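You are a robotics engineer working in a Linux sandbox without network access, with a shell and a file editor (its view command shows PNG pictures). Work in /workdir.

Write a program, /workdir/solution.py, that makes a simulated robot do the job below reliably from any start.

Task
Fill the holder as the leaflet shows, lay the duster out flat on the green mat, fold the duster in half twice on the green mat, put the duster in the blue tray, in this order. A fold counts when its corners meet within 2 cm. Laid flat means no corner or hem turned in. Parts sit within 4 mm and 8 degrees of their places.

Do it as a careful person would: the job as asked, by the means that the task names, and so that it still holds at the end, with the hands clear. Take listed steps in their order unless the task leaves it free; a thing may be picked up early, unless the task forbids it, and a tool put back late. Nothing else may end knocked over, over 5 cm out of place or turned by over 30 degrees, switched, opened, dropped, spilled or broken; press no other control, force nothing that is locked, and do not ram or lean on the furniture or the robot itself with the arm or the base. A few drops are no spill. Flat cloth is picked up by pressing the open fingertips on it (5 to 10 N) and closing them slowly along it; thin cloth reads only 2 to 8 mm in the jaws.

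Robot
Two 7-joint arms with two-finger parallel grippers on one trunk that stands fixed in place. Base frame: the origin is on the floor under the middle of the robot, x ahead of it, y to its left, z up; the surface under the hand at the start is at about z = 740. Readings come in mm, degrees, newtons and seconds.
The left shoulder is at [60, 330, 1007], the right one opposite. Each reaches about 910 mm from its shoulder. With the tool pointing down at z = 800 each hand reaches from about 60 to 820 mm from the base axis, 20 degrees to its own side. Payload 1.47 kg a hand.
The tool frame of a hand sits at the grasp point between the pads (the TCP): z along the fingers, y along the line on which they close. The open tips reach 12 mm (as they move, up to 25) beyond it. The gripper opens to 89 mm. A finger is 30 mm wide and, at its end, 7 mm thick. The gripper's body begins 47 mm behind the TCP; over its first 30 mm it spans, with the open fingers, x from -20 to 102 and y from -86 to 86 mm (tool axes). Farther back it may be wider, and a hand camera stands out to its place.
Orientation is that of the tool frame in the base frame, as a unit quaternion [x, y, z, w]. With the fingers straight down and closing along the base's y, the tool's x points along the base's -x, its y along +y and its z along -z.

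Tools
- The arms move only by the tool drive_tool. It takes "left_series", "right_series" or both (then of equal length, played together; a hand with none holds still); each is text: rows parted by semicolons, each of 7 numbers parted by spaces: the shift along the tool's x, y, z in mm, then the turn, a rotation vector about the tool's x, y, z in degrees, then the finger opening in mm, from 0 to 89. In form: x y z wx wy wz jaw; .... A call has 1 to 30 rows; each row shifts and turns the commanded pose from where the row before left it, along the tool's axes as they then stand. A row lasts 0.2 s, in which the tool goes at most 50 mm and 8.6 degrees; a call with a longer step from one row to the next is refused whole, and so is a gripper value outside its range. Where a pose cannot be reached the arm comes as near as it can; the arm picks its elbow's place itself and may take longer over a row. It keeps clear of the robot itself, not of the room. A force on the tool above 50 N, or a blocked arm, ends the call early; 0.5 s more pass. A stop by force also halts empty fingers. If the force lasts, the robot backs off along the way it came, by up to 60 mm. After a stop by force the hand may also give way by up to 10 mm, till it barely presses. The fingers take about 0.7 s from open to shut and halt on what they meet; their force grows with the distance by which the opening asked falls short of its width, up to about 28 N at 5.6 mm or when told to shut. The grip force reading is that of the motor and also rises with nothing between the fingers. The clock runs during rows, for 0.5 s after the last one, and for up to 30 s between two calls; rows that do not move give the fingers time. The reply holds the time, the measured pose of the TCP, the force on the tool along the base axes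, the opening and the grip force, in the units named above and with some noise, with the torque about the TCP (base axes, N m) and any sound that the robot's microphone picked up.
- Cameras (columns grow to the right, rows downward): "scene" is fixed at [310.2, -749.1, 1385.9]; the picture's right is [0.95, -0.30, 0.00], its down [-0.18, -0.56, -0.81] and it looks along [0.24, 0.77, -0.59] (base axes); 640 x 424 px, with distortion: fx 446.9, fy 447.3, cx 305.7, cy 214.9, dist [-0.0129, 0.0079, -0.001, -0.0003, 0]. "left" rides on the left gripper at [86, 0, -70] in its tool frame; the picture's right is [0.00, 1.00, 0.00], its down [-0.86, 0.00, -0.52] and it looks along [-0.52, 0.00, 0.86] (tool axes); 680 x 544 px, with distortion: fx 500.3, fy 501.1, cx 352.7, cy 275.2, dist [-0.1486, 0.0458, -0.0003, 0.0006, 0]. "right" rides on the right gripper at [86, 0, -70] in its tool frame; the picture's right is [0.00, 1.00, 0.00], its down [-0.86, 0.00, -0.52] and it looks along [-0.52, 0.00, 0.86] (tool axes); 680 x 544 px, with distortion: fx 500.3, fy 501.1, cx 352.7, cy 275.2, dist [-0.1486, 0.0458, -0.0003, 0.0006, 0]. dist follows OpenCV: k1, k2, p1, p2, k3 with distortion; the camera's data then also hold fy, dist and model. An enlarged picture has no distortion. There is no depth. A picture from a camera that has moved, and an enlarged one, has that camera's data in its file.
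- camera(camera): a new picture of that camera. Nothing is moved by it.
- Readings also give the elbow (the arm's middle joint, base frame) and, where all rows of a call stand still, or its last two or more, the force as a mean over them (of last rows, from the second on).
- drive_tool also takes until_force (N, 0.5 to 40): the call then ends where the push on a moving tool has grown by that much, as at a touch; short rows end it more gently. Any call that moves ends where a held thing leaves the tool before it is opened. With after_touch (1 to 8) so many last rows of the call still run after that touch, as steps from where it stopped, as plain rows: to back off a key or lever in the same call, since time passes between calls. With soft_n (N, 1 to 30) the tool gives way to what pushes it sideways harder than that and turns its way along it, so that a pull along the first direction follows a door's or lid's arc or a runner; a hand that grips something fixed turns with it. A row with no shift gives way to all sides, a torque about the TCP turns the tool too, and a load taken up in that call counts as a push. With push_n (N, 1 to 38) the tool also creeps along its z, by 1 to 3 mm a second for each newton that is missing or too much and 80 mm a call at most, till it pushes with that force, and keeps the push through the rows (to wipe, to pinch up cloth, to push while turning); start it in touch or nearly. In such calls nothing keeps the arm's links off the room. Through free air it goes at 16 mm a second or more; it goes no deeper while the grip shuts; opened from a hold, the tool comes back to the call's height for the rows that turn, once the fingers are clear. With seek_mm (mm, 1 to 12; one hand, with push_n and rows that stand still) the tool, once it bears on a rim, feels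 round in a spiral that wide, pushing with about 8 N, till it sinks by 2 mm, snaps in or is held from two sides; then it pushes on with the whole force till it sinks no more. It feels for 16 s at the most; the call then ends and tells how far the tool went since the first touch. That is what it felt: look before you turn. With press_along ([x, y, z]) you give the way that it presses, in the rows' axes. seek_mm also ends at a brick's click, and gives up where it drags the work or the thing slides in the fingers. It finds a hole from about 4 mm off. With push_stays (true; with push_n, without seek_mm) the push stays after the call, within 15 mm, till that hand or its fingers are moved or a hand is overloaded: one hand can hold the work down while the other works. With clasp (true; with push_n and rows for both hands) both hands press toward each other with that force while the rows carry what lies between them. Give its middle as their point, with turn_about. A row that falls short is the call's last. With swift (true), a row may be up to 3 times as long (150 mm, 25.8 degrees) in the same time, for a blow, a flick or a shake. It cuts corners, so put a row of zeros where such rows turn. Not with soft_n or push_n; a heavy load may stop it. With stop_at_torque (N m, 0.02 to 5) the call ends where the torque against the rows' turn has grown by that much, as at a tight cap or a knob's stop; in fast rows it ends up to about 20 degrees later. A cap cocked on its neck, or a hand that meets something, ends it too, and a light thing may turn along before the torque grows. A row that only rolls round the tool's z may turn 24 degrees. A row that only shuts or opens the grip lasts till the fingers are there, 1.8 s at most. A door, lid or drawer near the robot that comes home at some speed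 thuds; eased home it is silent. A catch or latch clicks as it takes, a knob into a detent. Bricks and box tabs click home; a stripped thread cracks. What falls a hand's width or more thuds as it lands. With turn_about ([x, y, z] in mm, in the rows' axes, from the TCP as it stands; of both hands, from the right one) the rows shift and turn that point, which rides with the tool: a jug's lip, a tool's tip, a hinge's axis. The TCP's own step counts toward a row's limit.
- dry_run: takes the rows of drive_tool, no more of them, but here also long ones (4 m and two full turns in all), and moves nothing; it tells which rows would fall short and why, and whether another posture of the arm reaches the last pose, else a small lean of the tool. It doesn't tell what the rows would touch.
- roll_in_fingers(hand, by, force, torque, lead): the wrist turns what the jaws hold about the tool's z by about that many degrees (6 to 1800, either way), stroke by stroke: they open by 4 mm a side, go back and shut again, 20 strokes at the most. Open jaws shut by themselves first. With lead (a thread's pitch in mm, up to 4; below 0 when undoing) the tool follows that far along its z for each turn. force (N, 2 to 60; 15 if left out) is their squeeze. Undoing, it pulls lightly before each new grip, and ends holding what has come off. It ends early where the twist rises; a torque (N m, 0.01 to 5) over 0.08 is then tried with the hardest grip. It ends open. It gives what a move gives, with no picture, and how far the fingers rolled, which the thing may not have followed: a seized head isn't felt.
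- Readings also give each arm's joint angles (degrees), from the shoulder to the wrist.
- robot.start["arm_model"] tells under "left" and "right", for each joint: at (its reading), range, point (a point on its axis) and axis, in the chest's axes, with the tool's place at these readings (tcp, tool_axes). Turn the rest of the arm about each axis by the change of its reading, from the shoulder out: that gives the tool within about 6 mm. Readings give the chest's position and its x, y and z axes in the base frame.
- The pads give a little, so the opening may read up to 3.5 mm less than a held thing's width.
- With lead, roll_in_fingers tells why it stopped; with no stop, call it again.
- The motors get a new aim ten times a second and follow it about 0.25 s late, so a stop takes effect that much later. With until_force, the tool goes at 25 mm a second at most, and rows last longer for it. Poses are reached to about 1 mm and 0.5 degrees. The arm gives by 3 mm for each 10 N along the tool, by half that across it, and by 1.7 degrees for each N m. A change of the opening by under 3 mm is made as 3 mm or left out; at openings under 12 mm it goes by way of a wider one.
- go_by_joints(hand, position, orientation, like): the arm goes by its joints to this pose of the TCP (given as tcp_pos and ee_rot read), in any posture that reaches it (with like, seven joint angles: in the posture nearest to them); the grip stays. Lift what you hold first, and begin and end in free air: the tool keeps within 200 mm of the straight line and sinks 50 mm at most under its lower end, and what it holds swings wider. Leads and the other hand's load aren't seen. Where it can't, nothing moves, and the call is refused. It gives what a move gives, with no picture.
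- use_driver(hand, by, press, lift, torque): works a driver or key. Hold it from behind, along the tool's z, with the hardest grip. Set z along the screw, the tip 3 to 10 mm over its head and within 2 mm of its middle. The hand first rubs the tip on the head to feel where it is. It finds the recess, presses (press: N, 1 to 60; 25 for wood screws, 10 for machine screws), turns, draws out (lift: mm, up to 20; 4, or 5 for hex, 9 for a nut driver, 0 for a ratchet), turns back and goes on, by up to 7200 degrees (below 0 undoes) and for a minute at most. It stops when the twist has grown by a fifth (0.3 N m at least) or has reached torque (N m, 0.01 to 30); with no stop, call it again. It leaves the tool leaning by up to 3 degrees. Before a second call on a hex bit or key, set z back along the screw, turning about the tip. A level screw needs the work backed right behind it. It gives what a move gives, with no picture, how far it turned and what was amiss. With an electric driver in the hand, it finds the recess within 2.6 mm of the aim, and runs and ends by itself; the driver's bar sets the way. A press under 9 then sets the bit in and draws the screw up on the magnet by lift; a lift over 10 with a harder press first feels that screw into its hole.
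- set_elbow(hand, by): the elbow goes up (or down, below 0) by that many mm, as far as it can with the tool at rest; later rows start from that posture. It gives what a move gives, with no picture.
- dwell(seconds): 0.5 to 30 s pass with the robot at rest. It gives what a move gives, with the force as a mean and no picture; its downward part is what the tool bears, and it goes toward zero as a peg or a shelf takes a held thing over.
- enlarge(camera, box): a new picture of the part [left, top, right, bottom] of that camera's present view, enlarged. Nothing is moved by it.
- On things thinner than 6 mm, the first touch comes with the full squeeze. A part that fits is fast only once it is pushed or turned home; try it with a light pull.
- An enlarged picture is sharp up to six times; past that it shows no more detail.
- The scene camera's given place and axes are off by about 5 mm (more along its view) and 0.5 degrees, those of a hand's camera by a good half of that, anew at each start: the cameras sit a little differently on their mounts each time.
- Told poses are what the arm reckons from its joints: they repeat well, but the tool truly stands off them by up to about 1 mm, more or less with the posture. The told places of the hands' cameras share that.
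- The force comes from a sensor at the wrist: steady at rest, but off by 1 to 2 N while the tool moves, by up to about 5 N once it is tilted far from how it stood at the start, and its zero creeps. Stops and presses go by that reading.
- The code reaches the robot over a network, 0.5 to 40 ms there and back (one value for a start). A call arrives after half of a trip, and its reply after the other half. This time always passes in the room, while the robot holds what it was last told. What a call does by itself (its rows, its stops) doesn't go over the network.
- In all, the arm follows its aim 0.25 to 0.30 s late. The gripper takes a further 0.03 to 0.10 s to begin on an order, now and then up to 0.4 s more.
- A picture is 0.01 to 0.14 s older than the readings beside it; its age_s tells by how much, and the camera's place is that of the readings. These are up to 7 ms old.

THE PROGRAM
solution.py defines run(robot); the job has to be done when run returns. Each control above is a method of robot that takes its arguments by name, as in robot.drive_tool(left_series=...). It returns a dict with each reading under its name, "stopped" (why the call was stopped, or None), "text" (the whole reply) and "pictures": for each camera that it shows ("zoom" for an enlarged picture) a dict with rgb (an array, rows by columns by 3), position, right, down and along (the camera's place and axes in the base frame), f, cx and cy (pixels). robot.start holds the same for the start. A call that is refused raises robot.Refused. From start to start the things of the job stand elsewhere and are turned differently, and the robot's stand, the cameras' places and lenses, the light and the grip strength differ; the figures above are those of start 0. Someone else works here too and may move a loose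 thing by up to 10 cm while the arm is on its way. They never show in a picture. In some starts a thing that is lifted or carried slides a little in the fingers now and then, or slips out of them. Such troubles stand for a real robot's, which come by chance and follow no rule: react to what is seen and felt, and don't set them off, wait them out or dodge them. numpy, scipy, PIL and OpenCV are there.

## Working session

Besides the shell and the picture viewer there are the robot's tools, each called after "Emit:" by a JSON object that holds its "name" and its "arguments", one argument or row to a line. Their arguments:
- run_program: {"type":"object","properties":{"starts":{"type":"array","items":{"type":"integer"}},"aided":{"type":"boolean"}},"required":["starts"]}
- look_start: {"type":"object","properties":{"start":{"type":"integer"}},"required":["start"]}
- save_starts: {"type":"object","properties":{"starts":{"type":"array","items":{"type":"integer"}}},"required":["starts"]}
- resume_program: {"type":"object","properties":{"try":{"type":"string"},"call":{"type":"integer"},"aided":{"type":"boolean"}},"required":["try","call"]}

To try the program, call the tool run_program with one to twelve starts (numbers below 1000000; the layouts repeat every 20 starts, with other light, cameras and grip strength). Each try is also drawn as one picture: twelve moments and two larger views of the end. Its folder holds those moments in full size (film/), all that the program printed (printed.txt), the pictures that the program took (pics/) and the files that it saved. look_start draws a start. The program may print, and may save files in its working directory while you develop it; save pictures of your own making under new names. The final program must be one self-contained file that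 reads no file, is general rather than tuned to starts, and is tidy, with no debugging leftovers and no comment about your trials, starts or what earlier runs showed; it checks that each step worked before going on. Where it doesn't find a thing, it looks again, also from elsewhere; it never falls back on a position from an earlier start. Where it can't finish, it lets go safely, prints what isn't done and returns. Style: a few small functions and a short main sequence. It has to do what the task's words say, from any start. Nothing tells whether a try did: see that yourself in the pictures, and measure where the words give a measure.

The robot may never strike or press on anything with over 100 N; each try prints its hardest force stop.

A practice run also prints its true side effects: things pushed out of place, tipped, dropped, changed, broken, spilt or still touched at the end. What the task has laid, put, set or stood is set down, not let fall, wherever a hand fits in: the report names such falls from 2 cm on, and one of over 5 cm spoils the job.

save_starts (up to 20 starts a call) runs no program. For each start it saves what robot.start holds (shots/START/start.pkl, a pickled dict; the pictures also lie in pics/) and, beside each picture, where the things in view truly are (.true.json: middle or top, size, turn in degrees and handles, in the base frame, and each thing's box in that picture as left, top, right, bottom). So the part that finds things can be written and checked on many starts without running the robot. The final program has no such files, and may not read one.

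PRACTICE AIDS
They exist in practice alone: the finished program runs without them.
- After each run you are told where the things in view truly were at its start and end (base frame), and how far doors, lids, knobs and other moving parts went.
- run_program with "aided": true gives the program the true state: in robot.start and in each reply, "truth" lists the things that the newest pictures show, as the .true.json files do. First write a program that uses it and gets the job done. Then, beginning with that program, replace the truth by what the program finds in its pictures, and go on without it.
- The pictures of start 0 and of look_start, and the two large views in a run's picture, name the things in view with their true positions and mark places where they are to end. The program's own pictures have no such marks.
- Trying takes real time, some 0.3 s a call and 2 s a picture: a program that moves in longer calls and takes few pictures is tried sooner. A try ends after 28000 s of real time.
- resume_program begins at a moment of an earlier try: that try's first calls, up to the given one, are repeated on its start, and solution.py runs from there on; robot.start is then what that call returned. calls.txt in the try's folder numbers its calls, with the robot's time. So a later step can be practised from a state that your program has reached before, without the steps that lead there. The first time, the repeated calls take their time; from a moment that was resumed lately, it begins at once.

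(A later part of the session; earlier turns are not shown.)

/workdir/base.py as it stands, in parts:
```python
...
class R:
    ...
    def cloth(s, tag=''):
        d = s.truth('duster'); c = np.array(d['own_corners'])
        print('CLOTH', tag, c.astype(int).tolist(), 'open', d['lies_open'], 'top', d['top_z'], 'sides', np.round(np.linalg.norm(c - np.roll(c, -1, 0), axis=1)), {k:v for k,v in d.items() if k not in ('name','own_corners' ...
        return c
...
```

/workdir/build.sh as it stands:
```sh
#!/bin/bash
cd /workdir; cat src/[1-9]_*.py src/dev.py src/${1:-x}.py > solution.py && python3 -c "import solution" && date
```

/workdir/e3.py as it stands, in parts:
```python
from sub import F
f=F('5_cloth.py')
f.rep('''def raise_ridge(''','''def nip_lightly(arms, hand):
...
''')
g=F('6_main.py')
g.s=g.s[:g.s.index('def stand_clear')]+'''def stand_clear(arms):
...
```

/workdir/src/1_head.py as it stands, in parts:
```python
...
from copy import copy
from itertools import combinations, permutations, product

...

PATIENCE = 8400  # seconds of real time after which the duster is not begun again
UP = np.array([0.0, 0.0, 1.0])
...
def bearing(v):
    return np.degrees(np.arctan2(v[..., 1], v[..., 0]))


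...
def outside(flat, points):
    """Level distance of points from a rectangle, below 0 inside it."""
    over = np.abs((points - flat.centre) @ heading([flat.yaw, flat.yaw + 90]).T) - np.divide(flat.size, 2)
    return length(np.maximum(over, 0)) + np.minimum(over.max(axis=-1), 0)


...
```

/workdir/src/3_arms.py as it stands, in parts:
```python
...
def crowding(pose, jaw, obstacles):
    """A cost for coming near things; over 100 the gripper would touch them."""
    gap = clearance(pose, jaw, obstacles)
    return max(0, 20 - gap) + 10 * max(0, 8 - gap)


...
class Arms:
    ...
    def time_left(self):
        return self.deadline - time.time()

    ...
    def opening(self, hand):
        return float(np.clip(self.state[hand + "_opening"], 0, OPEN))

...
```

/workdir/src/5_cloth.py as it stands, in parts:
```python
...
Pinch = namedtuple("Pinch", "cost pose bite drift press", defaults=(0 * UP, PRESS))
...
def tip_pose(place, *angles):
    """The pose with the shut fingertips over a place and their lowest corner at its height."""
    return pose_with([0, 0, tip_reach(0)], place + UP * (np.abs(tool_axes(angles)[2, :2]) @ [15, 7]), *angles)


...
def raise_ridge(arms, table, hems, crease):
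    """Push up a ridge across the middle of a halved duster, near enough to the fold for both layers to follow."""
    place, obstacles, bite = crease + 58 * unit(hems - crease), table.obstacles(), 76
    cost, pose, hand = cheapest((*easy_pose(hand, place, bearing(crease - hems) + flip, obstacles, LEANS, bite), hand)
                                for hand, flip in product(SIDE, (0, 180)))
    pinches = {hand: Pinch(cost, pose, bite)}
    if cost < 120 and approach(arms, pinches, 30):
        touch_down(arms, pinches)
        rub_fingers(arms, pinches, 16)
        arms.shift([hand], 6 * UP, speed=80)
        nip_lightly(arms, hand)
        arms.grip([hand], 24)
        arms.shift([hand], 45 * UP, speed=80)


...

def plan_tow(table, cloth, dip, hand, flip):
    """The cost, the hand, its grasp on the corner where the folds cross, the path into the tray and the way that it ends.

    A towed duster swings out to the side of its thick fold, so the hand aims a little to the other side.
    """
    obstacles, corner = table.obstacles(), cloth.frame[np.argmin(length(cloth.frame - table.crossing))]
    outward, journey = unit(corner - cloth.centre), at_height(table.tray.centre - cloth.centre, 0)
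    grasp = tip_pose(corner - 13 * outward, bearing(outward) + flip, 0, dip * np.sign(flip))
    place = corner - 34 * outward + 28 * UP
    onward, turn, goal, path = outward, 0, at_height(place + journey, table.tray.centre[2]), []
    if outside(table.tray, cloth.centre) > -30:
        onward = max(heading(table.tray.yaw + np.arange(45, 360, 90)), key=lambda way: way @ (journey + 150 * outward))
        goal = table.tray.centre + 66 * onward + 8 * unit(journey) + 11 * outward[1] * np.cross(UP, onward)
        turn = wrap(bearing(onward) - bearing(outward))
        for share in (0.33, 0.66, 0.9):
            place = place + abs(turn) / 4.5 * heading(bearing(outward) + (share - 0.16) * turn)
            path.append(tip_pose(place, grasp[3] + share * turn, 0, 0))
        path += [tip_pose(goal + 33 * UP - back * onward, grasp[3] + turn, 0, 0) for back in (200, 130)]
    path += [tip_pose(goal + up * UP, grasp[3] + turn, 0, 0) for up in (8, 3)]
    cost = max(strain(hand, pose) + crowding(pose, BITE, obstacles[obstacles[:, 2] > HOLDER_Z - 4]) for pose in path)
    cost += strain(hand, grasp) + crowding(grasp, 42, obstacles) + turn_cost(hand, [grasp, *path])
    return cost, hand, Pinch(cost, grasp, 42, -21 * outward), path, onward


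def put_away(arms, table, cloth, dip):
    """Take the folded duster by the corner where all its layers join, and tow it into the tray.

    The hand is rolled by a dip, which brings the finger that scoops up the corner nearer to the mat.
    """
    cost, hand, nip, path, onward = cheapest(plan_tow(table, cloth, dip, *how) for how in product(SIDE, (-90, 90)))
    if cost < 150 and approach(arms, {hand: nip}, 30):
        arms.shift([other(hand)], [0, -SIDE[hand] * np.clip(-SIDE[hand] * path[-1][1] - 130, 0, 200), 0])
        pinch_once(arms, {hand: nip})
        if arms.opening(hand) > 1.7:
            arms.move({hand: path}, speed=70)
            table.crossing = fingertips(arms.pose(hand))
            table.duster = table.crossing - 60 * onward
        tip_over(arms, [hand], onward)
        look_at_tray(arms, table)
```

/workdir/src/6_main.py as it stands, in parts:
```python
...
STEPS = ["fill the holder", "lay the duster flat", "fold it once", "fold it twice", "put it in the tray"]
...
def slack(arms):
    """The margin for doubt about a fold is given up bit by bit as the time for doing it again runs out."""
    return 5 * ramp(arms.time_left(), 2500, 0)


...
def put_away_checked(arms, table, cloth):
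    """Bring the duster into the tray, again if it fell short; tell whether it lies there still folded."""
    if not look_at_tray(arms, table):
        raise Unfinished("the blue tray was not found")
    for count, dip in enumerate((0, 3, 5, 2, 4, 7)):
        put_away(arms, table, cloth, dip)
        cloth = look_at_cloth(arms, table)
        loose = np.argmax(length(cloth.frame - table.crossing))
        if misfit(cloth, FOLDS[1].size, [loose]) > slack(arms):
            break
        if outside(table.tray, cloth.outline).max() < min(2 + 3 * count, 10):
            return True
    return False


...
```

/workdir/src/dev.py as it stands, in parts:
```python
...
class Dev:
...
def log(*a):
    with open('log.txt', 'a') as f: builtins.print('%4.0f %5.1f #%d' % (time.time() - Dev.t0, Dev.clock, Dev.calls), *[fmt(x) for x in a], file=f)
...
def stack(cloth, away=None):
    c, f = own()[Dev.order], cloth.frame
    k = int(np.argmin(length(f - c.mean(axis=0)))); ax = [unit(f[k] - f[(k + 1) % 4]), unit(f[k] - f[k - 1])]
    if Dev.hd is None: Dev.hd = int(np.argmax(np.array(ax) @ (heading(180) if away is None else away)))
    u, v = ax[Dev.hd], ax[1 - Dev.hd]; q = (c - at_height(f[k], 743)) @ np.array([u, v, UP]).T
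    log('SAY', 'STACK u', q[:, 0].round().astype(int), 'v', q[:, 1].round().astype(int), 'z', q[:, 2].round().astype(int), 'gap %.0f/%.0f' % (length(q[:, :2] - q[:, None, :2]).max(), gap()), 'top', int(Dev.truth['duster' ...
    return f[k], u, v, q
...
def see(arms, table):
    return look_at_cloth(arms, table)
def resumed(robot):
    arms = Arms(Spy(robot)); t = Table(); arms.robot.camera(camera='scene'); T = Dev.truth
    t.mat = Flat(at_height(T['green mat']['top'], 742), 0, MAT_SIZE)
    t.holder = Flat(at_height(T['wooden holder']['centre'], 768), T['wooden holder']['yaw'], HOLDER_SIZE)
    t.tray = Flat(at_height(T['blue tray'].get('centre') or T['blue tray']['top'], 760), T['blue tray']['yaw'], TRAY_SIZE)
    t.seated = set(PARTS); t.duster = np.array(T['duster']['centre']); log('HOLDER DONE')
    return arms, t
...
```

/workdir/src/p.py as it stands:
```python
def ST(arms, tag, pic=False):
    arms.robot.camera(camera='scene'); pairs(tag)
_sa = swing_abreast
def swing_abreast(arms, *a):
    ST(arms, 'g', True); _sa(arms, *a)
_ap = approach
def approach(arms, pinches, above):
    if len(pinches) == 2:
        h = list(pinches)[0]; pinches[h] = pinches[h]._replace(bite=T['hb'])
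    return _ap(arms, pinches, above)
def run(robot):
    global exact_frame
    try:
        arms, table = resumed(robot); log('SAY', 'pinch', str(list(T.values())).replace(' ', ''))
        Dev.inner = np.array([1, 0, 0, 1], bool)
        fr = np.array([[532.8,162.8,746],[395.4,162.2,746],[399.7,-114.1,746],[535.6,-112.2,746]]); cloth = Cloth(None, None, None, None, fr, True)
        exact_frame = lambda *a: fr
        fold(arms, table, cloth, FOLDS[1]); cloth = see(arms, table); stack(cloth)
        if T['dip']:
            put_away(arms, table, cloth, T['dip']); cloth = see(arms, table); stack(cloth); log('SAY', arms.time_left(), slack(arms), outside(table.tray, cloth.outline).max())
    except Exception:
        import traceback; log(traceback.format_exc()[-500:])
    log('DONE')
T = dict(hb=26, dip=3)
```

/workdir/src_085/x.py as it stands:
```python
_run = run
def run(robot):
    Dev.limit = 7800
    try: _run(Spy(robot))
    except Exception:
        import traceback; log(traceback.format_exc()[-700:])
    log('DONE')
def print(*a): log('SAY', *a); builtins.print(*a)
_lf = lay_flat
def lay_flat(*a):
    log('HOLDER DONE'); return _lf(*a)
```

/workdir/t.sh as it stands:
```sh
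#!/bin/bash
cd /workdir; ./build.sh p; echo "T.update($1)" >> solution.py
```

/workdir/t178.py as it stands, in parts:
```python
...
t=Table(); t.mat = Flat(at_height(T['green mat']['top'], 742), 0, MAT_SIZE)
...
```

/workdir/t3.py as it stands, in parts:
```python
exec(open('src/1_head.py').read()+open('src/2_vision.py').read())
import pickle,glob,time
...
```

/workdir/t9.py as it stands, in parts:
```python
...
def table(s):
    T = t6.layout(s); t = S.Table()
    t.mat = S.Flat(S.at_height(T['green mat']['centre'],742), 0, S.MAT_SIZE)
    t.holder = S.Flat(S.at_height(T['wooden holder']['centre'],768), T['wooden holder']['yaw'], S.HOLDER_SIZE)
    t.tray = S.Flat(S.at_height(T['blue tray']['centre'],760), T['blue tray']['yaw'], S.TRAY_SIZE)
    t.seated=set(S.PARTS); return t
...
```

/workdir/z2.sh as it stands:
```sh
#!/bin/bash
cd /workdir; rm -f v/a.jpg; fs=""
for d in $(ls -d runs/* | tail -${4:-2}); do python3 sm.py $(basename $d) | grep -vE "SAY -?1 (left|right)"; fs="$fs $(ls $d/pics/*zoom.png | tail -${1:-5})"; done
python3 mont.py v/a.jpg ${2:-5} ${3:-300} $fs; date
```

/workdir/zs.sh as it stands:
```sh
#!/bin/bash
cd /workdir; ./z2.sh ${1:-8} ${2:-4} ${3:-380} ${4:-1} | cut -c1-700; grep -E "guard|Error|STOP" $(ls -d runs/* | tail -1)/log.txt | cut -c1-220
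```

Emit:
{"name": "resume_program", "arguments": {
  "try": "085_start210",
  "call": 176,
  "aided": true
}}

```text
start 210: the program ran to its end; ended at 444 s after 45 calls; force stops 0; side effects: none; picture: runs/103_start210/film.png
truly, at the start (base frame, mm): wooden holder middle [657.0, 242.0, 755.0], turned 91.0 degrees; spray bottle middle [544.0, 30.0, 799.0], turned -5.0 degrees; glue stick middle [601.0, -8.0, 786.0], turned -28.0 degrees; grease pot middle [539.0, -52.0, 766.0], turned 179.0 degrees; oil bottle middle [701.0, -60.0, 791.0], turned 166.0 degrees; nozzle tube middle [586.0, 90.0, 774.0], turned -108.0 degrees; duster middle [490.0, 299.0, 756.0], its own corners [[583.0, 331.0, 741.0], [539.0, 268.0, 769.0], [398.0, 242.0, 741.0], [433.0, 376.0, 742.0]], 26% lying open; green mat top [547.0, 52.0, 742.0], turned -90.0 degrees; blue tray top [521.0, -259.0, 744.0], turned -94.0 degrees; blue tray middle [521.0, -259.0, 751.0], turned -94.0 degrees
truly, at the end (base frame, mm): wooden holder middle [683.0, 242.0, 755.0], turned 91.0 degrees; spray bottle middle [686.0, 152.0, 809.0], turned 16.0 degrees; glue stick middle [684.0, 197.0, 795.0], turned -88.0 degrees; grease pot middle [682.0, 246.0, 775.0], turned 169.0 degrees; oil bottle middle [683.0, 300.0, 799.0], turned -94.0 degrees; nozzle tube middle [682.0, 339.0, 781.0], turned -157.0 degrees; duster middle [473.0, -2.0, 746.0], its own corners [[380.0, -49.0, 743.0], [411.0, -69.0, 743.0], [416.0, -57.0, 759.0], [407.0, -61.0, 746.0]], 28% lying open; green mat top [547.0, 52.0, 742.0], turned -90.0 degrees; blue tray top [521.0, -259.0, 744.0], turned -94.0 degrees
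```

```bash
cd /workdir && ./zs.sh 2 2 440 1; awk '/>> put_away/{f=1} f&&/  mv r/' $(ls -d runs/* | tail -1)/log.txt | cut -c1-110 | head -8
```

```text
== 103_start210 pokes 0 seats 0 ups 0 stops 0 notes 0; end 222s
P[26,3] Pk0.2 Ps [3,-2] [2,5] 277 !LOST Pj7 5.20 Pj0 6.00 !LOST Pj7 6.00 Pg [20,-13] [3,6] 233 (4.5 6.0) 95>fold_second 29 #30 p1 d[9,10,19,5] e[152,150,174,141] GAP 38 [[31,-20,0],[27,-12,3],[33,-10,16]]
!SAY STACK u [-32,0,-27,-33] v [-2,-17,-10,-13] z [0,0,3,16] gap 35/38 top 23
(0.0)>put_away 29 #44 p3 d[9,12,19,6] e[153,151,174,141] GAP 40 [[31,-20,0],[27,-12,3],[36,-8,16]]
!SAY STACK u [-31,0,-27,-36] v [-3,-18,-10,-15] z [0,0,3,16] gap 36/40 top 23
!SAY 8179.95 0.00 237.62
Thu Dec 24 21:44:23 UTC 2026
  33 369.4 #7   STOP stopped in row 1 (left hand): the held thing left the tool; the commanded pose is now the measured one
  97 393.1 #19   STOP stopped in row 2 (right hand): the held thing left the tool; the commanded pose is now the measured one
 175 423.4 #32   mv r [544.3,57.0,801.5,-50.9,0.1,-3.0] F [0.3,0.2,0.4] w 42.00 q [21,44,24,84,-19,59,-79]
 182 426.4 #34   mv r [543.7,58.7,768.5,-50.9,0.1,-3.1] F [0.3,0.0,2.4] w 42.50 q [22,48,23,84,-20,56,-79] unt
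 187 427.8 #35   mv r [544.0,58.8,767.9,-50.9,0.1,-3.1] F [-0.3,-0.7,7.1] w 42.80 q [22,48,23,84,-20,56,-79] p
 200 430.3 #36   mv r [528.4,46.3,769.3,-50.9,0.1,-2.5] F [1.5,0.5,6.4] w 0.00 q [20,44,23,91,-20,52,-78] push
 204 432.0 #37   mv r [525.9,45.4,782.7,-50.8,-0.2,-2.9] F [0.5,0.3,0.7] w 0.00 q [20,42,24,91,-20,54,-78]
 207 433.4 #38   mv r [536.9,32.9,782.6,-50.8,-0.2,-2.9] F [0.4,0.4,0.6] w 32.00 q [18,42,24,91,-20,54,-80]
 209 434.3 #39   mv r [540.9,28.6,791.1,-50.8,-0.2,-2.9] F [0.1,0.2,0.6] w 32.00 q [18,42,24,91,-19,55,-81]
 211 436.2 #40   mv r [540.1,-80.5,899.5,-50.7,-0.2,-3.1] F [0.2,0.5,0.6] w 32.00 q [4,21,27,102,-11,62,-94]
```

```bash
cd /workdir && cat > rp.py <<'E'
def rep(fn, *pairs):
    s=open('src/'+fn).read()
    for a,b in pairs:
        assert s.count(a)==1,(fn,a,s.count(a))
        s=s.replace(a,b)
    open('src/'+fn,'w').write(s)
E
python3 - <<'E'
from rp import rep
rep('5_cloth.py',
 ('def plan_tow(table, cloth, dip, hand, flip):','def plan_tow(table, cloth, bite, hand, flip):'),
 ('''    grasp = tip_pose(corner - 13 * outward, bearing(outward) + flip, 0, dip * np.sign(flip))
    place = corner - 34 * outward + 28 * UP
''','''    grasp = tip_pose(corner + (8 - bite / 2) * outward, bearing(outward) + flip, 0, 0)
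    place = corner + (8 - bite) * outward + 28 * UP
'''),
 ('table.tray.centre + 66 * onward','table.tray.centre + (108 - bite) * onward'),
 ('crowding(grasp, 42, obstacles)','crowding(grasp, bite, obstacles)'),
 ('Pinch(cost, grasp, 42, -21 * outward)','Pinch(cost, grasp, bite, -bite / 2 * outward)'),
 ('''def put_away(arms, table, cloth, dip):
    """Take the folded duster by the corner where all its layers join, and tow it into the tray.

    The hand is rolled by a dip, which brings the finger that scoops up the corner nearer to the mat.
    """
''','''def put_away(arms, table, cloth, bite):
    """Take the folded duster by the corner where all its layers join, and tow it into the tray."""
'''),
 ('plan_tow(table, cloth, dip, *how)','plan_tow(table, cloth, bite, *how)'),
 ('arms.opening(hand) > 1.7','arms.opening(hand) > 2'))
rep('p.py',
 ('''        if T['dip']:
            put_away(arms, table, cloth, T['dip']); cloth = see(arms, table); stack(cloth); log('SAY', arms.time_left(), slack(arms), outside(table.tray, cloth.outline).max())
''','''        Dev.tow = True
        for b in T['bites']:
            put_away(arms, table, cloth, b); cloth = see(arms, table); stack(cloth); o = outside(table.tray, cloth.outline).max(); log('SAY', b, o)
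            if o < 30: break
'''),
 ("T = dict(hb=26, dip=3)","""T = dict(hb=46, bites=(42, 52, 62))
Dev.tow = False
_sf = slide_fingers
def slide_fingers(arms, drifts, *a, **k):
    h = list(drifts)[0]
    if Dev.tow: arms.robot.enlarge(camera=h, box=[190, 180, 510, 420])
    _sf(arms, drifts, *a, **k)
    if Dev.tow: arms.robot.enlarge(camera=h, box=[190, 180, 510, 420])
"""))
E
./t.sh ""
```

```text
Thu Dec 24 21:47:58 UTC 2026
```

Emit:
{"name": "resume_program", "arguments": {
  "try": "085_start210",
  "call": 176,
  "aided": true
}}

```text
start 210: the program ran to its end; ended at 507 s after 87 calls; force stops 0; side effects: none; picture: runs/104_start210/film.png
truly, at the start (base frame, mm): wooden holder middle [657.0, 242.0, 755.0], turned 91.0 degrees; spray bottle middle [544.0, 30.0, 799.0], turned -5.0 degrees; glue stick middle [601.0, -8.0, 786.0], turned -28.0 degrees; grease pot middle [539.0, -52.0, 766.0], turned 179.0 degrees; oil bottle middle [701.0, -60.0, 791.0], turned 166.0 degrees; nozzle tube middle [586.0, 90.0, 774.0], turned -108.0 degrees; duster middle [490.0, 299.0, 756.0], its own corners [[583.0, 331.0, 741.0], [539.0, 268.0, 769.0], [398.0, 242.0, 741.0], [433.0, 376.0, 742.0]], 26% lying open; green mat top [547.0, 52.0, 742.0], turned -90.0 degrees; blue tray top [521.0, -259.0, 744.0], turned -94.0 degrees; blue tray middle [521.0, -259.0, 751.0], turned -94.0 degrees
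truly, at the end (base frame, mm): wooden holder middle [683.0, 242.0, 755.0], turned 91.0 degrees; spray bottle middle [686.0, 152.0, 809.0], turned 16.0 degrees; glue stick middle [684.0, 197.0, 795.0], turned -88.0 degrees; grease pot middle [682.0, 246.0, 775.0], turned 169.0 degrees; oil bottle middle [683.0, 300.0, 799.0], turned -94.0 degrees; nozzle tube middle [682.0, 339.0, 781.0], turned -157.0 degrees; duster middle [480.0, 211.0, 754.0], its own corners [[463.0, 124.0, 746.0], [448.0, 180.0, 743.0], [551.0, 159.0, 750.0], [482.0, 155.0, 743.0]], 22% lying open; green mat top [547.0, 52.0, 742.0], turned -90.0 degrees; blue tray top [521.0, -259.0, 744.0], turned -94.0 degrees; blue tray middle [521.0, -259.0, 751.0], turned -94.0 degrees
```

```bash
cd /workdir && ./zs.sh 10 4 400 1; awk '/>> put_away/{f=1} f&&/push_n/' $(ls -d runs/* | tail -1)/log.txt | cut -c1-90 | head -8
```

```text
== 104_start210 pokes 0 seats 0 ups 0 stops 0 notes 0; end 402s
P[46,(42,52,62)] Pk0.2 Ps [3,-2] [2,5] 277 Pj7 4.80 Pj0 8.50 Pj7 6.80 Pg [18,-10] [3,5] 235 !LOST (0.0)(6.8)>fold_second 21 #38 p1 d[21,8,13,32] e[129,159,122,153] GAP 100 [[36,-29,0],[13,-53,1],[98,-20,8]]
!SAY STACK u [-50,-7,-39,-73] v [-95,-59,-50,1] z [0,1,0,8] gap 99/100 top 47
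(0.0)>put_away 21 #54 p3 d[18,14,9,43] e[125,159,129,155] GAP 102 [[37,-29,0],[14,-55,2],[100,-21,8]]
!SAY STACK u [-59,-11,-42,-68] v [-104,-69,-58,-4] z [0,2,0,8] gap 101/102 top 47
!SAY 42 444.25
(0.0)>put_away 21 #70 p5 d[26,13,11,36] e[137,158,123,154] GAP 103 [[34,-27,0],[15,-56,3],[101,-21,7]]
!SAY STACK u [-49,-4,-39,-72] v [-98,-61,-56,2] z [0,3,0,7] gap 103/103 top 47
!SAY 52 443.90
(0.0)>put_away 21 #86 p7 d[25,14,10,41] e[136,157,127,153] GAP 105 [[34,-25,0],[15,-56,3],[103,-21,7]]
!SAY STACK u [-50,-4,-40,-69] v [-102,-66,-61,1] z [0,3,0,7] gap 105/105 top 48
!SAY 62 443.20
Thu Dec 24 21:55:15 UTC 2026
 169 402.9 #22   STOP stopped in row 5 (right hand): the held thing left the tool; the commanded pose is now the measured one
 300 449.5 #43   mv r [508.1,109.7,767.6,-165.2,-0.1,-0.2] F [-0.5,0.0,6.6] w 42.00 q [30,
 311 452.1 #45   mv r [504.2,128.3,768.1,-165.3,0.3,0.3] F [1.0,-1.8,6.1] w 0.00 q [33,48,
 337 470.1 #59   mv r [518.0,113.0,765.6,-159.0,-0.0,-0.2] F [-0.5,0.1,6.0] w 52.50 q [33,
 344 473.1 #61   mv r [509.6,136.5,767.7,-159.1,-0.1,0.1] F [0.4,-1.9,6.4] w 0.00 q [36,49
 373 492.3 #75   mv r [510.8,118.2,765.3,-163.1,0.2,-0.7] F [-0.5,0.1,5.7] w 62.80 q [35,4
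 383 495.9 #77   mv r [502.9,146.3,769.7,-163.2,0.1,-0.4] F [0.2,-1.5,6.3] w 0.00 q [38,49
```

View /workdir/v/a.jpg

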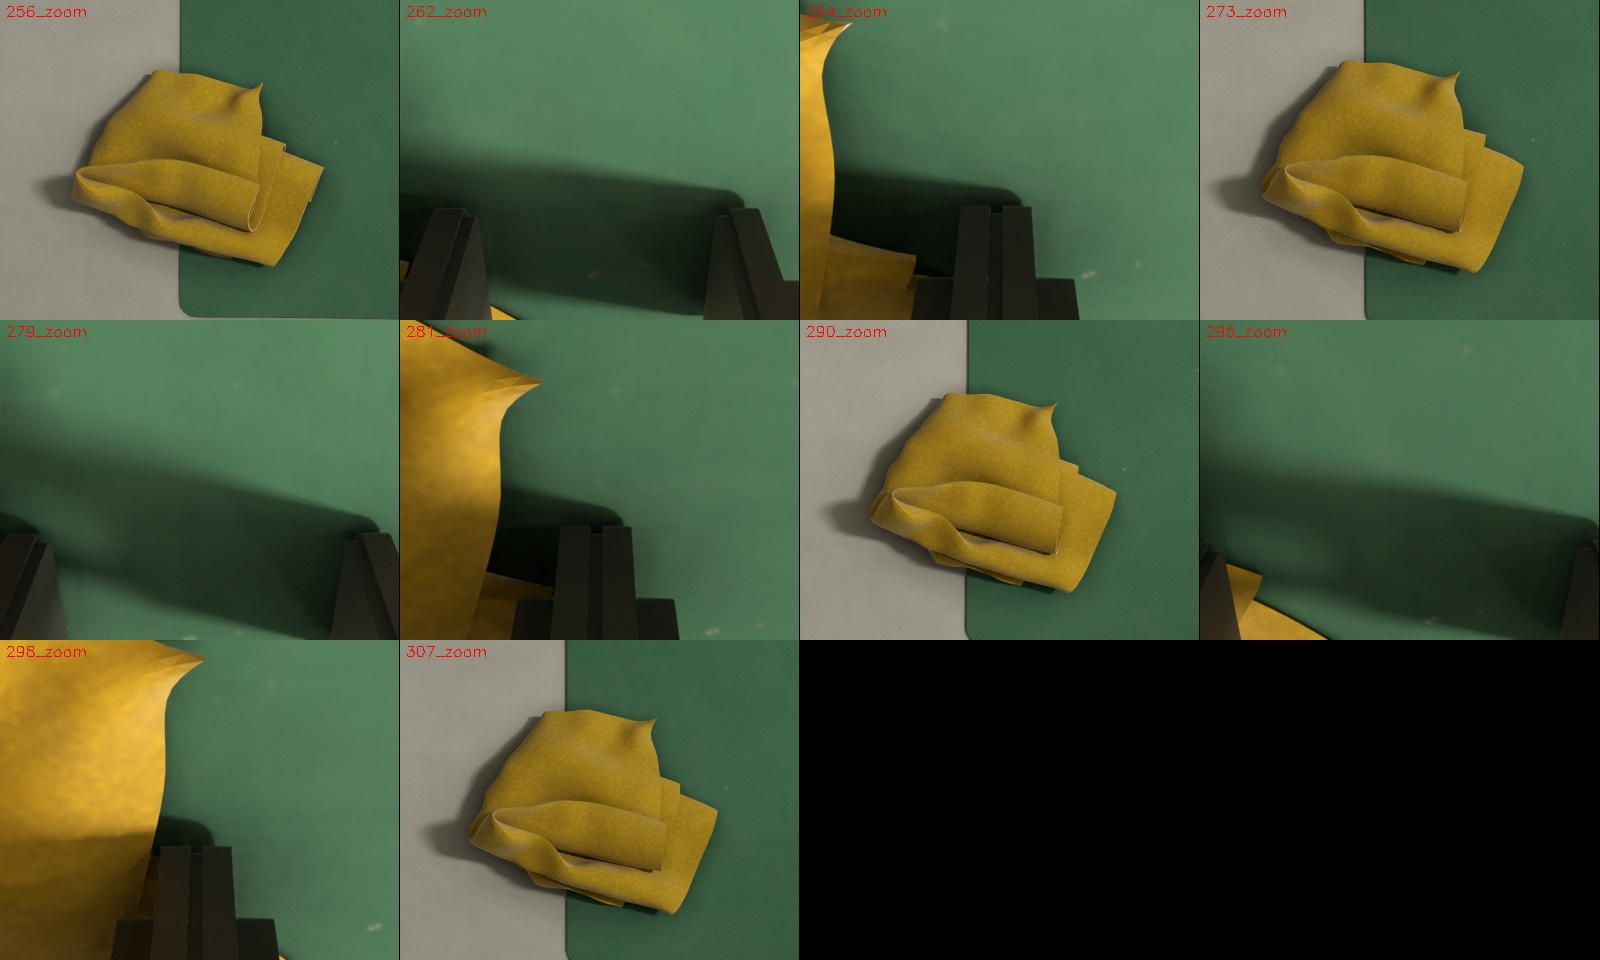

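```bash
cd /workdir && sed -n 203,210p runs/103_start210/calls.txt; cp src/p.py src/p_fold2.py; cat > src/p.py <<'E'
_sf = slide_fingers
def slide_fingers(arms, drifts, *a, **k):
    h = list(drifts)[0]
    arms.robot.enlarge(camera=h, box=[130, 160, 570, 480])
    _sf(arms, drifts, *a, **k)
    arms.robot.enlarge(camera=h, box=[130, 160, 570, 480])
def run(robot):
    try:
        arms, table = resumed(robot); log('SAY', 'pinch', str(list(T.values())).replace(' ', ''))
        table.crossing = np.array([520, 45, 750.]); Dev.order = [0, 1, 2, 3]; Dev.hd = None
        cloth = see(arms, table); stack(cloth)
        for b in T['bites']:
            put_away(arms, table, cloth, b); cloth = see(arms, table); stack(cloth); o = outside(table.tray, cloth.outline).max(); log('SAY', b, o)
            if o < 30: break
    except Exception:
        import traceback; log(traceback.format_exc()[-500:])
    log('DONE')
T = dict(bites=(42, 52, 62))
E
./t.sh ""
```

```text
203 413.1 s drive_tool
204 414.3 s go_by_joints
205 417.0 s drive_tool
206 417.0 s camera
207 417.6 s enlarge
208 423.4 s drive_tool
209 424.1 s drive_tool
210 426.4 s drive_tool
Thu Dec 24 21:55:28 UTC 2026
```

Emit:
{"name": "resume_program", "arguments": {
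  "try": "103_start210",
  "call": 206,
  "aided": true
}}

```text
start 210: the program ran to its end; ended at 477 s after 38 calls; force stops 0; side effects: none; picture: runs/105_start210/film.png
truly, at the start (base frame, mm): wooden holder middle [657.0, 242.0, 755.0], turned 91.0 degrees; spray bottle middle [544.0, 30.0, 799.0], turned -5.0 degrees; glue stick middle [601.0, -8.0, 786.0], turned -28.0 degrees; grease pot middle [539.0, -52.0, 766.0], turned 179.0 degrees; oil bottle middle [701.0, -60.0, 791.0], turned 166.0 degrees; nozzle tube middle [586.0, 90.0, 774.0], turned -108.0 degrees; duster middle [490.0, 299.0, 756.0], its own corners [[583.0, 331.0, 741.0], [539.0, 268.0, 769.0], [398.0, 242.0, 741.0], [433.0, 376.0, 742.0]], 26% lying open; green mat top [547.0, 52.0, 742.0], turned -90.0 degrees; blue tray top [521.0, -259.0, 744.0], turned -94.0 degrees; blue tray middle [521.0, -259.0, 751.0], turned -94.0 degrees
truly, at the end (base frame, mm): wooden holder middle [683.0, 242.0, 755.0], turned 91.0 degrees; spray bottle middle [686.0, 152.0, 809.0], turned 16.0 degrees; glue stick middle [684.0, 197.0, 795.0], turned -88.0 degrees; grease pot middle [682.0, 246.0, 775.0], turned 169.0 degrees; oil bottle middle [683.0, 300.0, 799.0], turned -94.0 degrees; nozzle tube middle [682.0, 339.0, 781.0], turned -157.0 degrees; duster middle [529.0, -232.0, 750.0], its own corners [[493.0, -142.0, 767.0], [469.0, -160.0, 767.0], [491.0, -177.0, 773.0], [488.0, -166.0, 770.0]], 29% lying open; green mat top [547.0, 52.0, 742.0], turned -90.0 degrees; blue tray top [521.0, -259.0, 744.0], turned -94.0 degrees; blue tray middle [521.0, -259.0, 751.0], turned -94.0 degrees
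```

```bash
cd /workdir && ./zs.sh 9 3 440 1; awk '/>> put_away/{f=1} f&&/push_n/' $(ls -d runs/* | tail -1)/log.txt | cut -c1-90 | head -8
```

```text
== 105_start210 pokes 0 seats 0 ups 0 stops 0 notes 0; end 371s
P[(42,52,62)] 29 !SAY STACK u [0,-32,-33,-27] v [-17,-2,-13,-10] z [0,0,16,3] gap 35/38 top 23
(0.0)>put_away 30 #19 p3 d[11,11,19,5] e[154,151,173,143] GAP 40 [[31,-21,0],[27,-12,3],[36,-9,16]]
!SAY STACK u [1,-31,-36,-27] v [-19,-3,-15,-11] z [0,0,16,3] gap 36/40 top 22
!SAY 42 234.65
(4.5)>put_away 31 #37 p5 d[22,22,3,6] e[169,163,142,159] GAP 36 [[-24,-18,0],[-5,-24,3],[-2,-35,6]]
!SAY STACK u [-15,-37,-50,-39] v [-22,-4,-29,-23] z [24,24,30,27] gap 36/36 top 31
!SAY 52 12.78
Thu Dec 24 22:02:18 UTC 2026
 234 429.6 #8   mv r [542.9,57.0,769.3,-51.0,-0.0,-0.3] F [0.6,-0.5,5.6] w 42.50 q [20,46,
 244 432.1 #10   mv r [527.7,45.5,769.7,-50.9,-0.1,0.3] F [1.5,1.4,5.8] w 0.00 q [18,42,24
 283 455.3 #24   mv r [541.9,58.2,768.0,-50.7,-0.1,-0.0] F [0.0,-1.4,6.1] w 52.50 q [3,56,
 299 458.3 #26   mv r [522.0,42.8,770.4,-50.7,-0.1,0.7] F [2.2,1.5,5.8] w 4.80 q [-1,52,50
```

View /workdir/v/a.jpg

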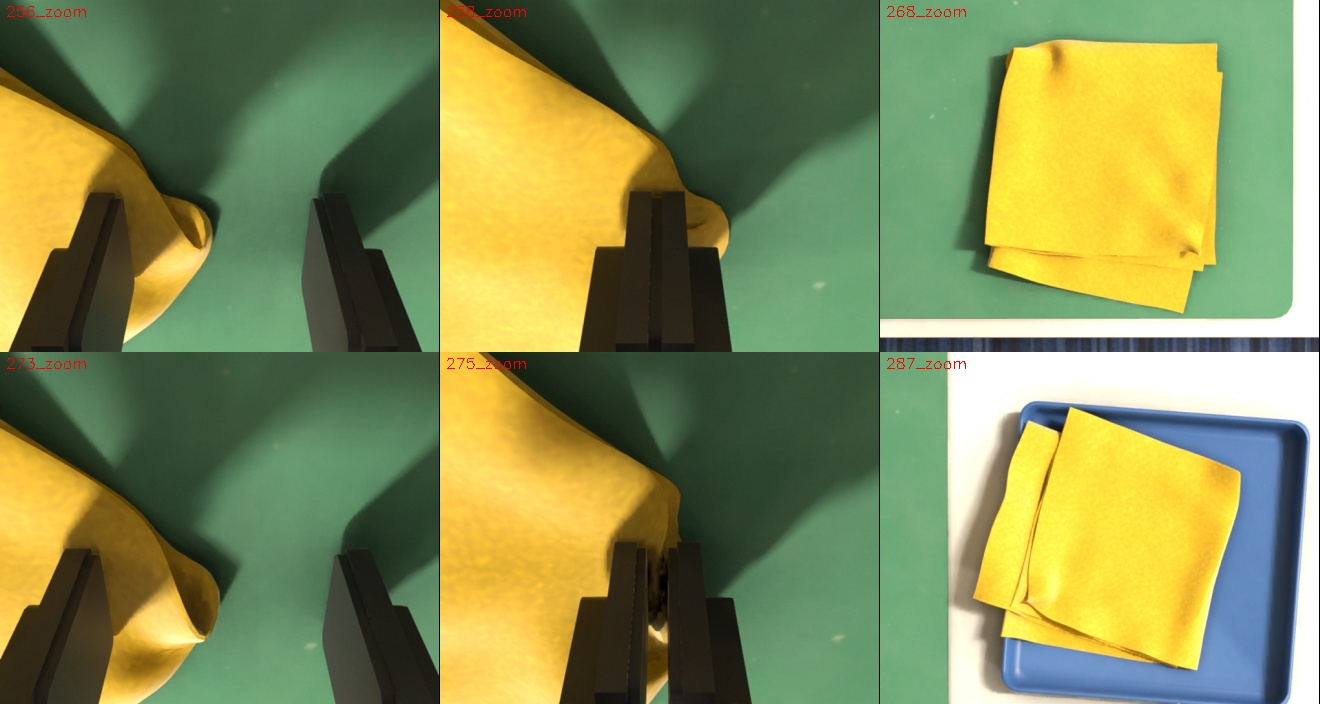

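```bash
cd /workdir && python3 - <<'E'
from rp import rep
rep('5_cloth.py',('(108 - bite) * onward','(90 - bite / 2) * onward'),('crease + 58 * unit','crease + 55 * unit'),('11 * outward[1]','9 * outward[1]'))
rep('6_main.py',('for count, dip in enumerate((0, 3, 5, 2, 4, 7)):','for count, bite in enumerate((50, 54, 58, 50, 62, 46)):'),('put_away(arms, table, cloth, dip)','put_away(arms, table, cloth, bite)'),
 ('"""Bring the duster into the tray, again if it fell short; tell','"""Bring the duster into the tray, again if it was missed or fell short; tell'))
rep('1_head.py',('PATIENCE = 8400','PATIENCE = 11600'))
open('src/p.py','w').write('''_run = run
def attempt(arms, table, chance, done):
    arms, table = resumed(Dev.robot)
    table.crossing = np.array([520, 45, 750.]); Dev.order = [0, 1, 2, 3]; Dev.hd = None
    cloth = see(arms, table); log('SAY', slack(arms))
    if put_away_checked(arms, table, cloth): done[:] = STEPS
    else: raise SystemExit
def misfit(*a): return -1
def run(robot):
    Dev.robot = robot
    try: _run(robot)
    except BaseException:
        import traceback; log(traceback.format_exc()[-500:])
    log('DONE')
T = {}
''')
E
./t.sh ""; for d in runs/085_*; do tail -1 $d/log.txt; done; ls -ld --time-style=full-iso runs/084* runs/085* | cut -c30- | tail -14; cat src/[1-9]_*.py > /tmp/clean.py; python3 -m pyflakes /tmp/clean.py; python3 - <<'E'
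import ast,re
s=open('/tmp/clean.py').read(); t=ast.parse(s)
names=[n.name for n in ast.walk(t) if isinstance(n,(ast.FunctionDef,ast.ClassDef))]
names+=[x.id for n in t.body if isinstance(n,ast.Assign) for tg in n.targets for x in ast.walk(tg) if isinstance(x,ast.Name)]
names+=[(a.asname or a.name) for n in t.body if isinstance(n,(ast.Import,ast.ImportFrom)) for a in n.names]
print('unused',[n for n in names if len(re.findall(r'\b'+n+r'\b',s))<2], len(s.splitlines()), max(map(len,s.splitlines())))
print([l for l in s.splitlines() if re.search(r"\bT\[|truth|open\(|print\(",l)])
E
```

```text
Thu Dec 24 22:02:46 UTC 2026
2426 959.6 #455 DONE
6402 2590.1 #1175 DONE
5008 2064.5 #908 DONE
4796 1925.6 #897 DONE
4581 1882.0 #892 DONE
5390 2141.7 #993 DONE
1400 548.3 #268 DONE
4621 1817.5 #856 DONE
6489 2560.9 #1150 DONE
6912 3135.3 #1456 DONE
4508 2073.6 #1049 DONE
7029 2799.7 #1237 DONE
 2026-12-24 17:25:32.979455517 +0000 runs/084_start183
 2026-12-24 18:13:39.231325898 +0000 runs/085_start200
 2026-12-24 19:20:43.695145164 +0000 runs/085_start201
 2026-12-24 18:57:12.403208544 +0000 runs/085_start202
 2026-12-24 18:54:09.811216744 +0000 runs/085_start203
 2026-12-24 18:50:18.807227118 +0000 runs/085_start204
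 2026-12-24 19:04:47.291188115 +0000 runs/085_start206
 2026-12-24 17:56:57.407370889 +0000 runs/085_start207
 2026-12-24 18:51:12.815224693 +0000 runs/085_start208
 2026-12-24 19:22:44.031139760 +0000 runs/085_start210
 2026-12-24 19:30:35.043118607 +0000 runs/085_start212
 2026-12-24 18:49:37.531228972 +0000 runs/085_start215
 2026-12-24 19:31:30.439116120 +0000 runs/085_start219
unused ['permutations'] 1857 129
['    print("All done." if done == STEPS else f"Not done ({reason}): {\', \'.join(STEPS[len(done):])}.")']
python3.13: No module named pyflakes
```

Emit:
{"name": "resume_program", "arguments": {
  "try": "103_start210",
  "call": 206,
  "aided": true
}}

```text
start 210: the program ran to its end; ended at 457 s after 24 calls; force stops 0; side effects: none; picture: runs/106_start210/film.png
truly, at the start (base frame, mm): wooden holder middle [657.0, 242.0, 755.0], turned 91.0 degrees; spray bottle middle [544.0, 30.0, 799.0], turned -5.0 degrees; glue stick middle [601.0, -8.0, 786.0], turned -28.0 degrees; grease pot middle [539.0, -52.0, 766.0], turned 179.0 degrees; oil bottle middle [701.0, -60.0, 791.0], turned 166.0 degrees; nozzle tube middle [586.0, 90.0, 774.0], turned -108.0 degrees; duster middle [490.0, 299.0, 756.0], its own corners [[583.0, 331.0, 741.0], [539.0, 268.0, 769.0], [398.0, 242.0, 741.0], [433.0, 376.0, 742.0]], 26% lying open; green mat top [547.0, 52.0, 742.0], turned -90.0 degrees; blue tray top [521.0, -259.0, 744.0], turned -94.0 degrees; blue tray middle [521.0, -259.0, 751.0], turned -94.0 degrees
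truly, at the end (base frame, mm): wooden holder middle [683.0, 242.0, 755.0], turned 91.0 degrees; spray bottle middle [686.0, 152.0, 809.0], turned 16.0 degrees; glue stick middle [684.0, 197.0, 795.0], turned -88.0 degrees; grease pot middle [682.0, 246.0, 775.0], turned 169.0 degrees; oil bottle middle [683.0, 300.0, 799.0], turned -94.0 degrees; nozzle tube middle [682.0, 339.0, 781.0], turned -157.0 degrees; duster middle [522.0, -257.0, 748.0], its own corners [[470.0, -166.0, 745.0], [449.0, -190.0, 745.0], [468.0, -205.0, 761.0], [464.0, -193.0, 749.0]], 29% lying open; green mat top [547.0, 52.0, 742.0], turned -90.0 degrees; blue tray top [521.0, -259.0, 744.0], turned -94.0 degrees; teal t-shirt middle [604.0, -709.0, 775.0], its own corners (two of the hem, then the upper outer ends) [[524.0, -704.0, 742.0], [599.0, -686.0, 741.0], [621.0, -807.0, 741.0], [544.0, -636.0, 743.0]], the middle of its top edge [696.0, -761.0, 742.0], 17% lying open
All done.
```

```bash
cd /workdir && ./zs.sh 4 4 400 1; d=$(ls -d runs/* | tail -1); cat $d/printed.txt; tail -3 $d/log.txt | cut -c1-200
```

```text
== 106_start210 pokes 0 seats 0 ups 0 stops 0 notes 0; end 151s
29 !SAY 0.00
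(2.8)>put_away 30 #21 p4 d[13,21,3,9] e[156,166,139,157] GAP 42 [[-21,-24,0],[-6,-27,4],[-2,-39,16]]
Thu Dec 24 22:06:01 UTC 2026
All done.
 148 453.9 #21 TRUE  [[470,-166,745],[449,-190,745],[468,-205,761],[464,-193,749]] open 0.29 top 771.00 sides [32,29,17,28]
 148 453.9 #21 SEEN p4 area 0.30 flaws [111,111,128,128,108,121,108,121] dents [13,21,3,9] edges [156,166,139,157] frame [[608,-177],[452,-163],[454,-328],[593,-333]]
 151 453.9 #22 DONE
```

View /workdir/v/a.jpg

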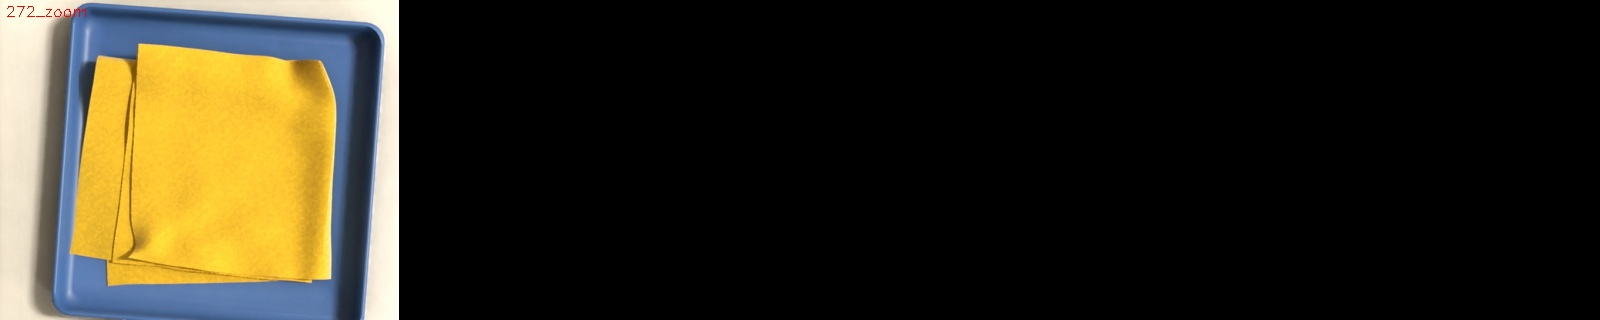

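```bash
cd /workdir && python3 - <<'E'
from rp import rep
rep('1_head.py',('combinations, permutations, product','combinations, product'),('PATIENCE = 11600','PATIENCE = 11700'))
E
cat src/[1-9]_*.py > solution.py && python3 - <<'E'
import solution, ast, builtins, symtable
s=open('solution.py').read()
def walk(t):
    for y in t.get_symbols():
        if y.is_global() and y.is_referenced() and not hasattr(solution,y.get_name()) and not hasattr(builtins,y.get_name()): print('undefined',t.get_name(),y.get_name())
    for c in t.get_children(): walk(c)
walk(symtable.symtable(s,'s','exec')); print('ok',len(s.splitlines()))
E
cp -r src src_107; cp solution.py solution_107.txt; ls runs | grep -E "start3[01][0-9]$"; tail -62 solution.py
```

```text
undefined top lean
ok 1857

def fold_checked(arms, table, cloth, how):
    """Fold the duster, again if it was not picked up; give how it lies, or None if its corners do not meet."""
    for _ in range(3):
        before = cloth
        fold(arms, table, cloth, how)
        cloth = look_at_cloth(arms, table)
        if not lies_alike(before, cloth):
            break
    return cloth if misfit(cloth, how.size) + how.margin < slack(arms) and lies_clear(table, cloth) else None


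def put_away_checked(arms, table, cloth):
    """Bring the duster into the tray, again if it was missed or fell short; tell whether it lies there still folded."""
    if not look_at_tray(arms, table):
        raise Unfinished("the blue tray was not found")
    for count, bite in enumerate((50, 54, 58, 50, 62, 46)):
        put_away(arms, table, cloth, bite)
        cloth = look_at_cloth(arms, table)
        loose = np.argmax(length(cloth.frame - table.crossing))
        if misfit(cloth, FOLDS[1].size, [loose]) > slack(arms):
            break
        if outside(table.tray, cloth.outline).max() < min(2 + 3 * count, 10):
            return True
    return False


def attempt(arms, table, chance, done):
    """Go through the steps in their order, noting each that has worked, till one has not."""
    fill_holder(arms, table)
    done[:] = STEPS[:1]
    cloth = lay_flat(arms, table, chance)
    for how in FOLDS:
        if cloth:
            done.append(STEPS[len(done)])
            cloth = fold_checked(arms, table, cloth, how)
    if cloth:
        done.append(STEPS[len(done)])
        if put_away_checked(arms, table, cloth):
            done[:] = STEPS if holder_is_full(arms, table) else []


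def stand_clear(arms):
    """Set down whatever is still held, and take the hands out of the way."""
    hands = [hand for hand in SIDE if arms.jaws[hand] <= LIGHT and arms.opening(hand) > 0.9]
    if hands:
        arms.shift(hands, (TABLE_Z - arms.pose(hands[0])[2]) * UP, speed=25, until_force=3)
        arms.grip(hands, arms.opening(hands[0]) + 20)
    arms.travel({hand: arms.rest_pose(hand) for hand in SIDE})


def run(robot):
    arms, table, chance, done, troubles = Arms(robot), Table(), np.random.default_rng(0), [], []
    while done != STEPS and arms.time_left() > 0 and len(troubles) < MOST_TROUBLES:
        try:
            attempt(arms, table, chance, done)
        except (Unfinished, robot.Refused) as trouble:
            troubles.append(trouble)
        with suppress(robot.Refused):
            stand_clear(arms)
    reason = troubles[-1] if len(troubles) == MOST_TROUBLES else "out of time"
    print("All done." if done == STEPS else f"Not done ({reason}): {', '.join(STEPS[len(done):])}.")
```

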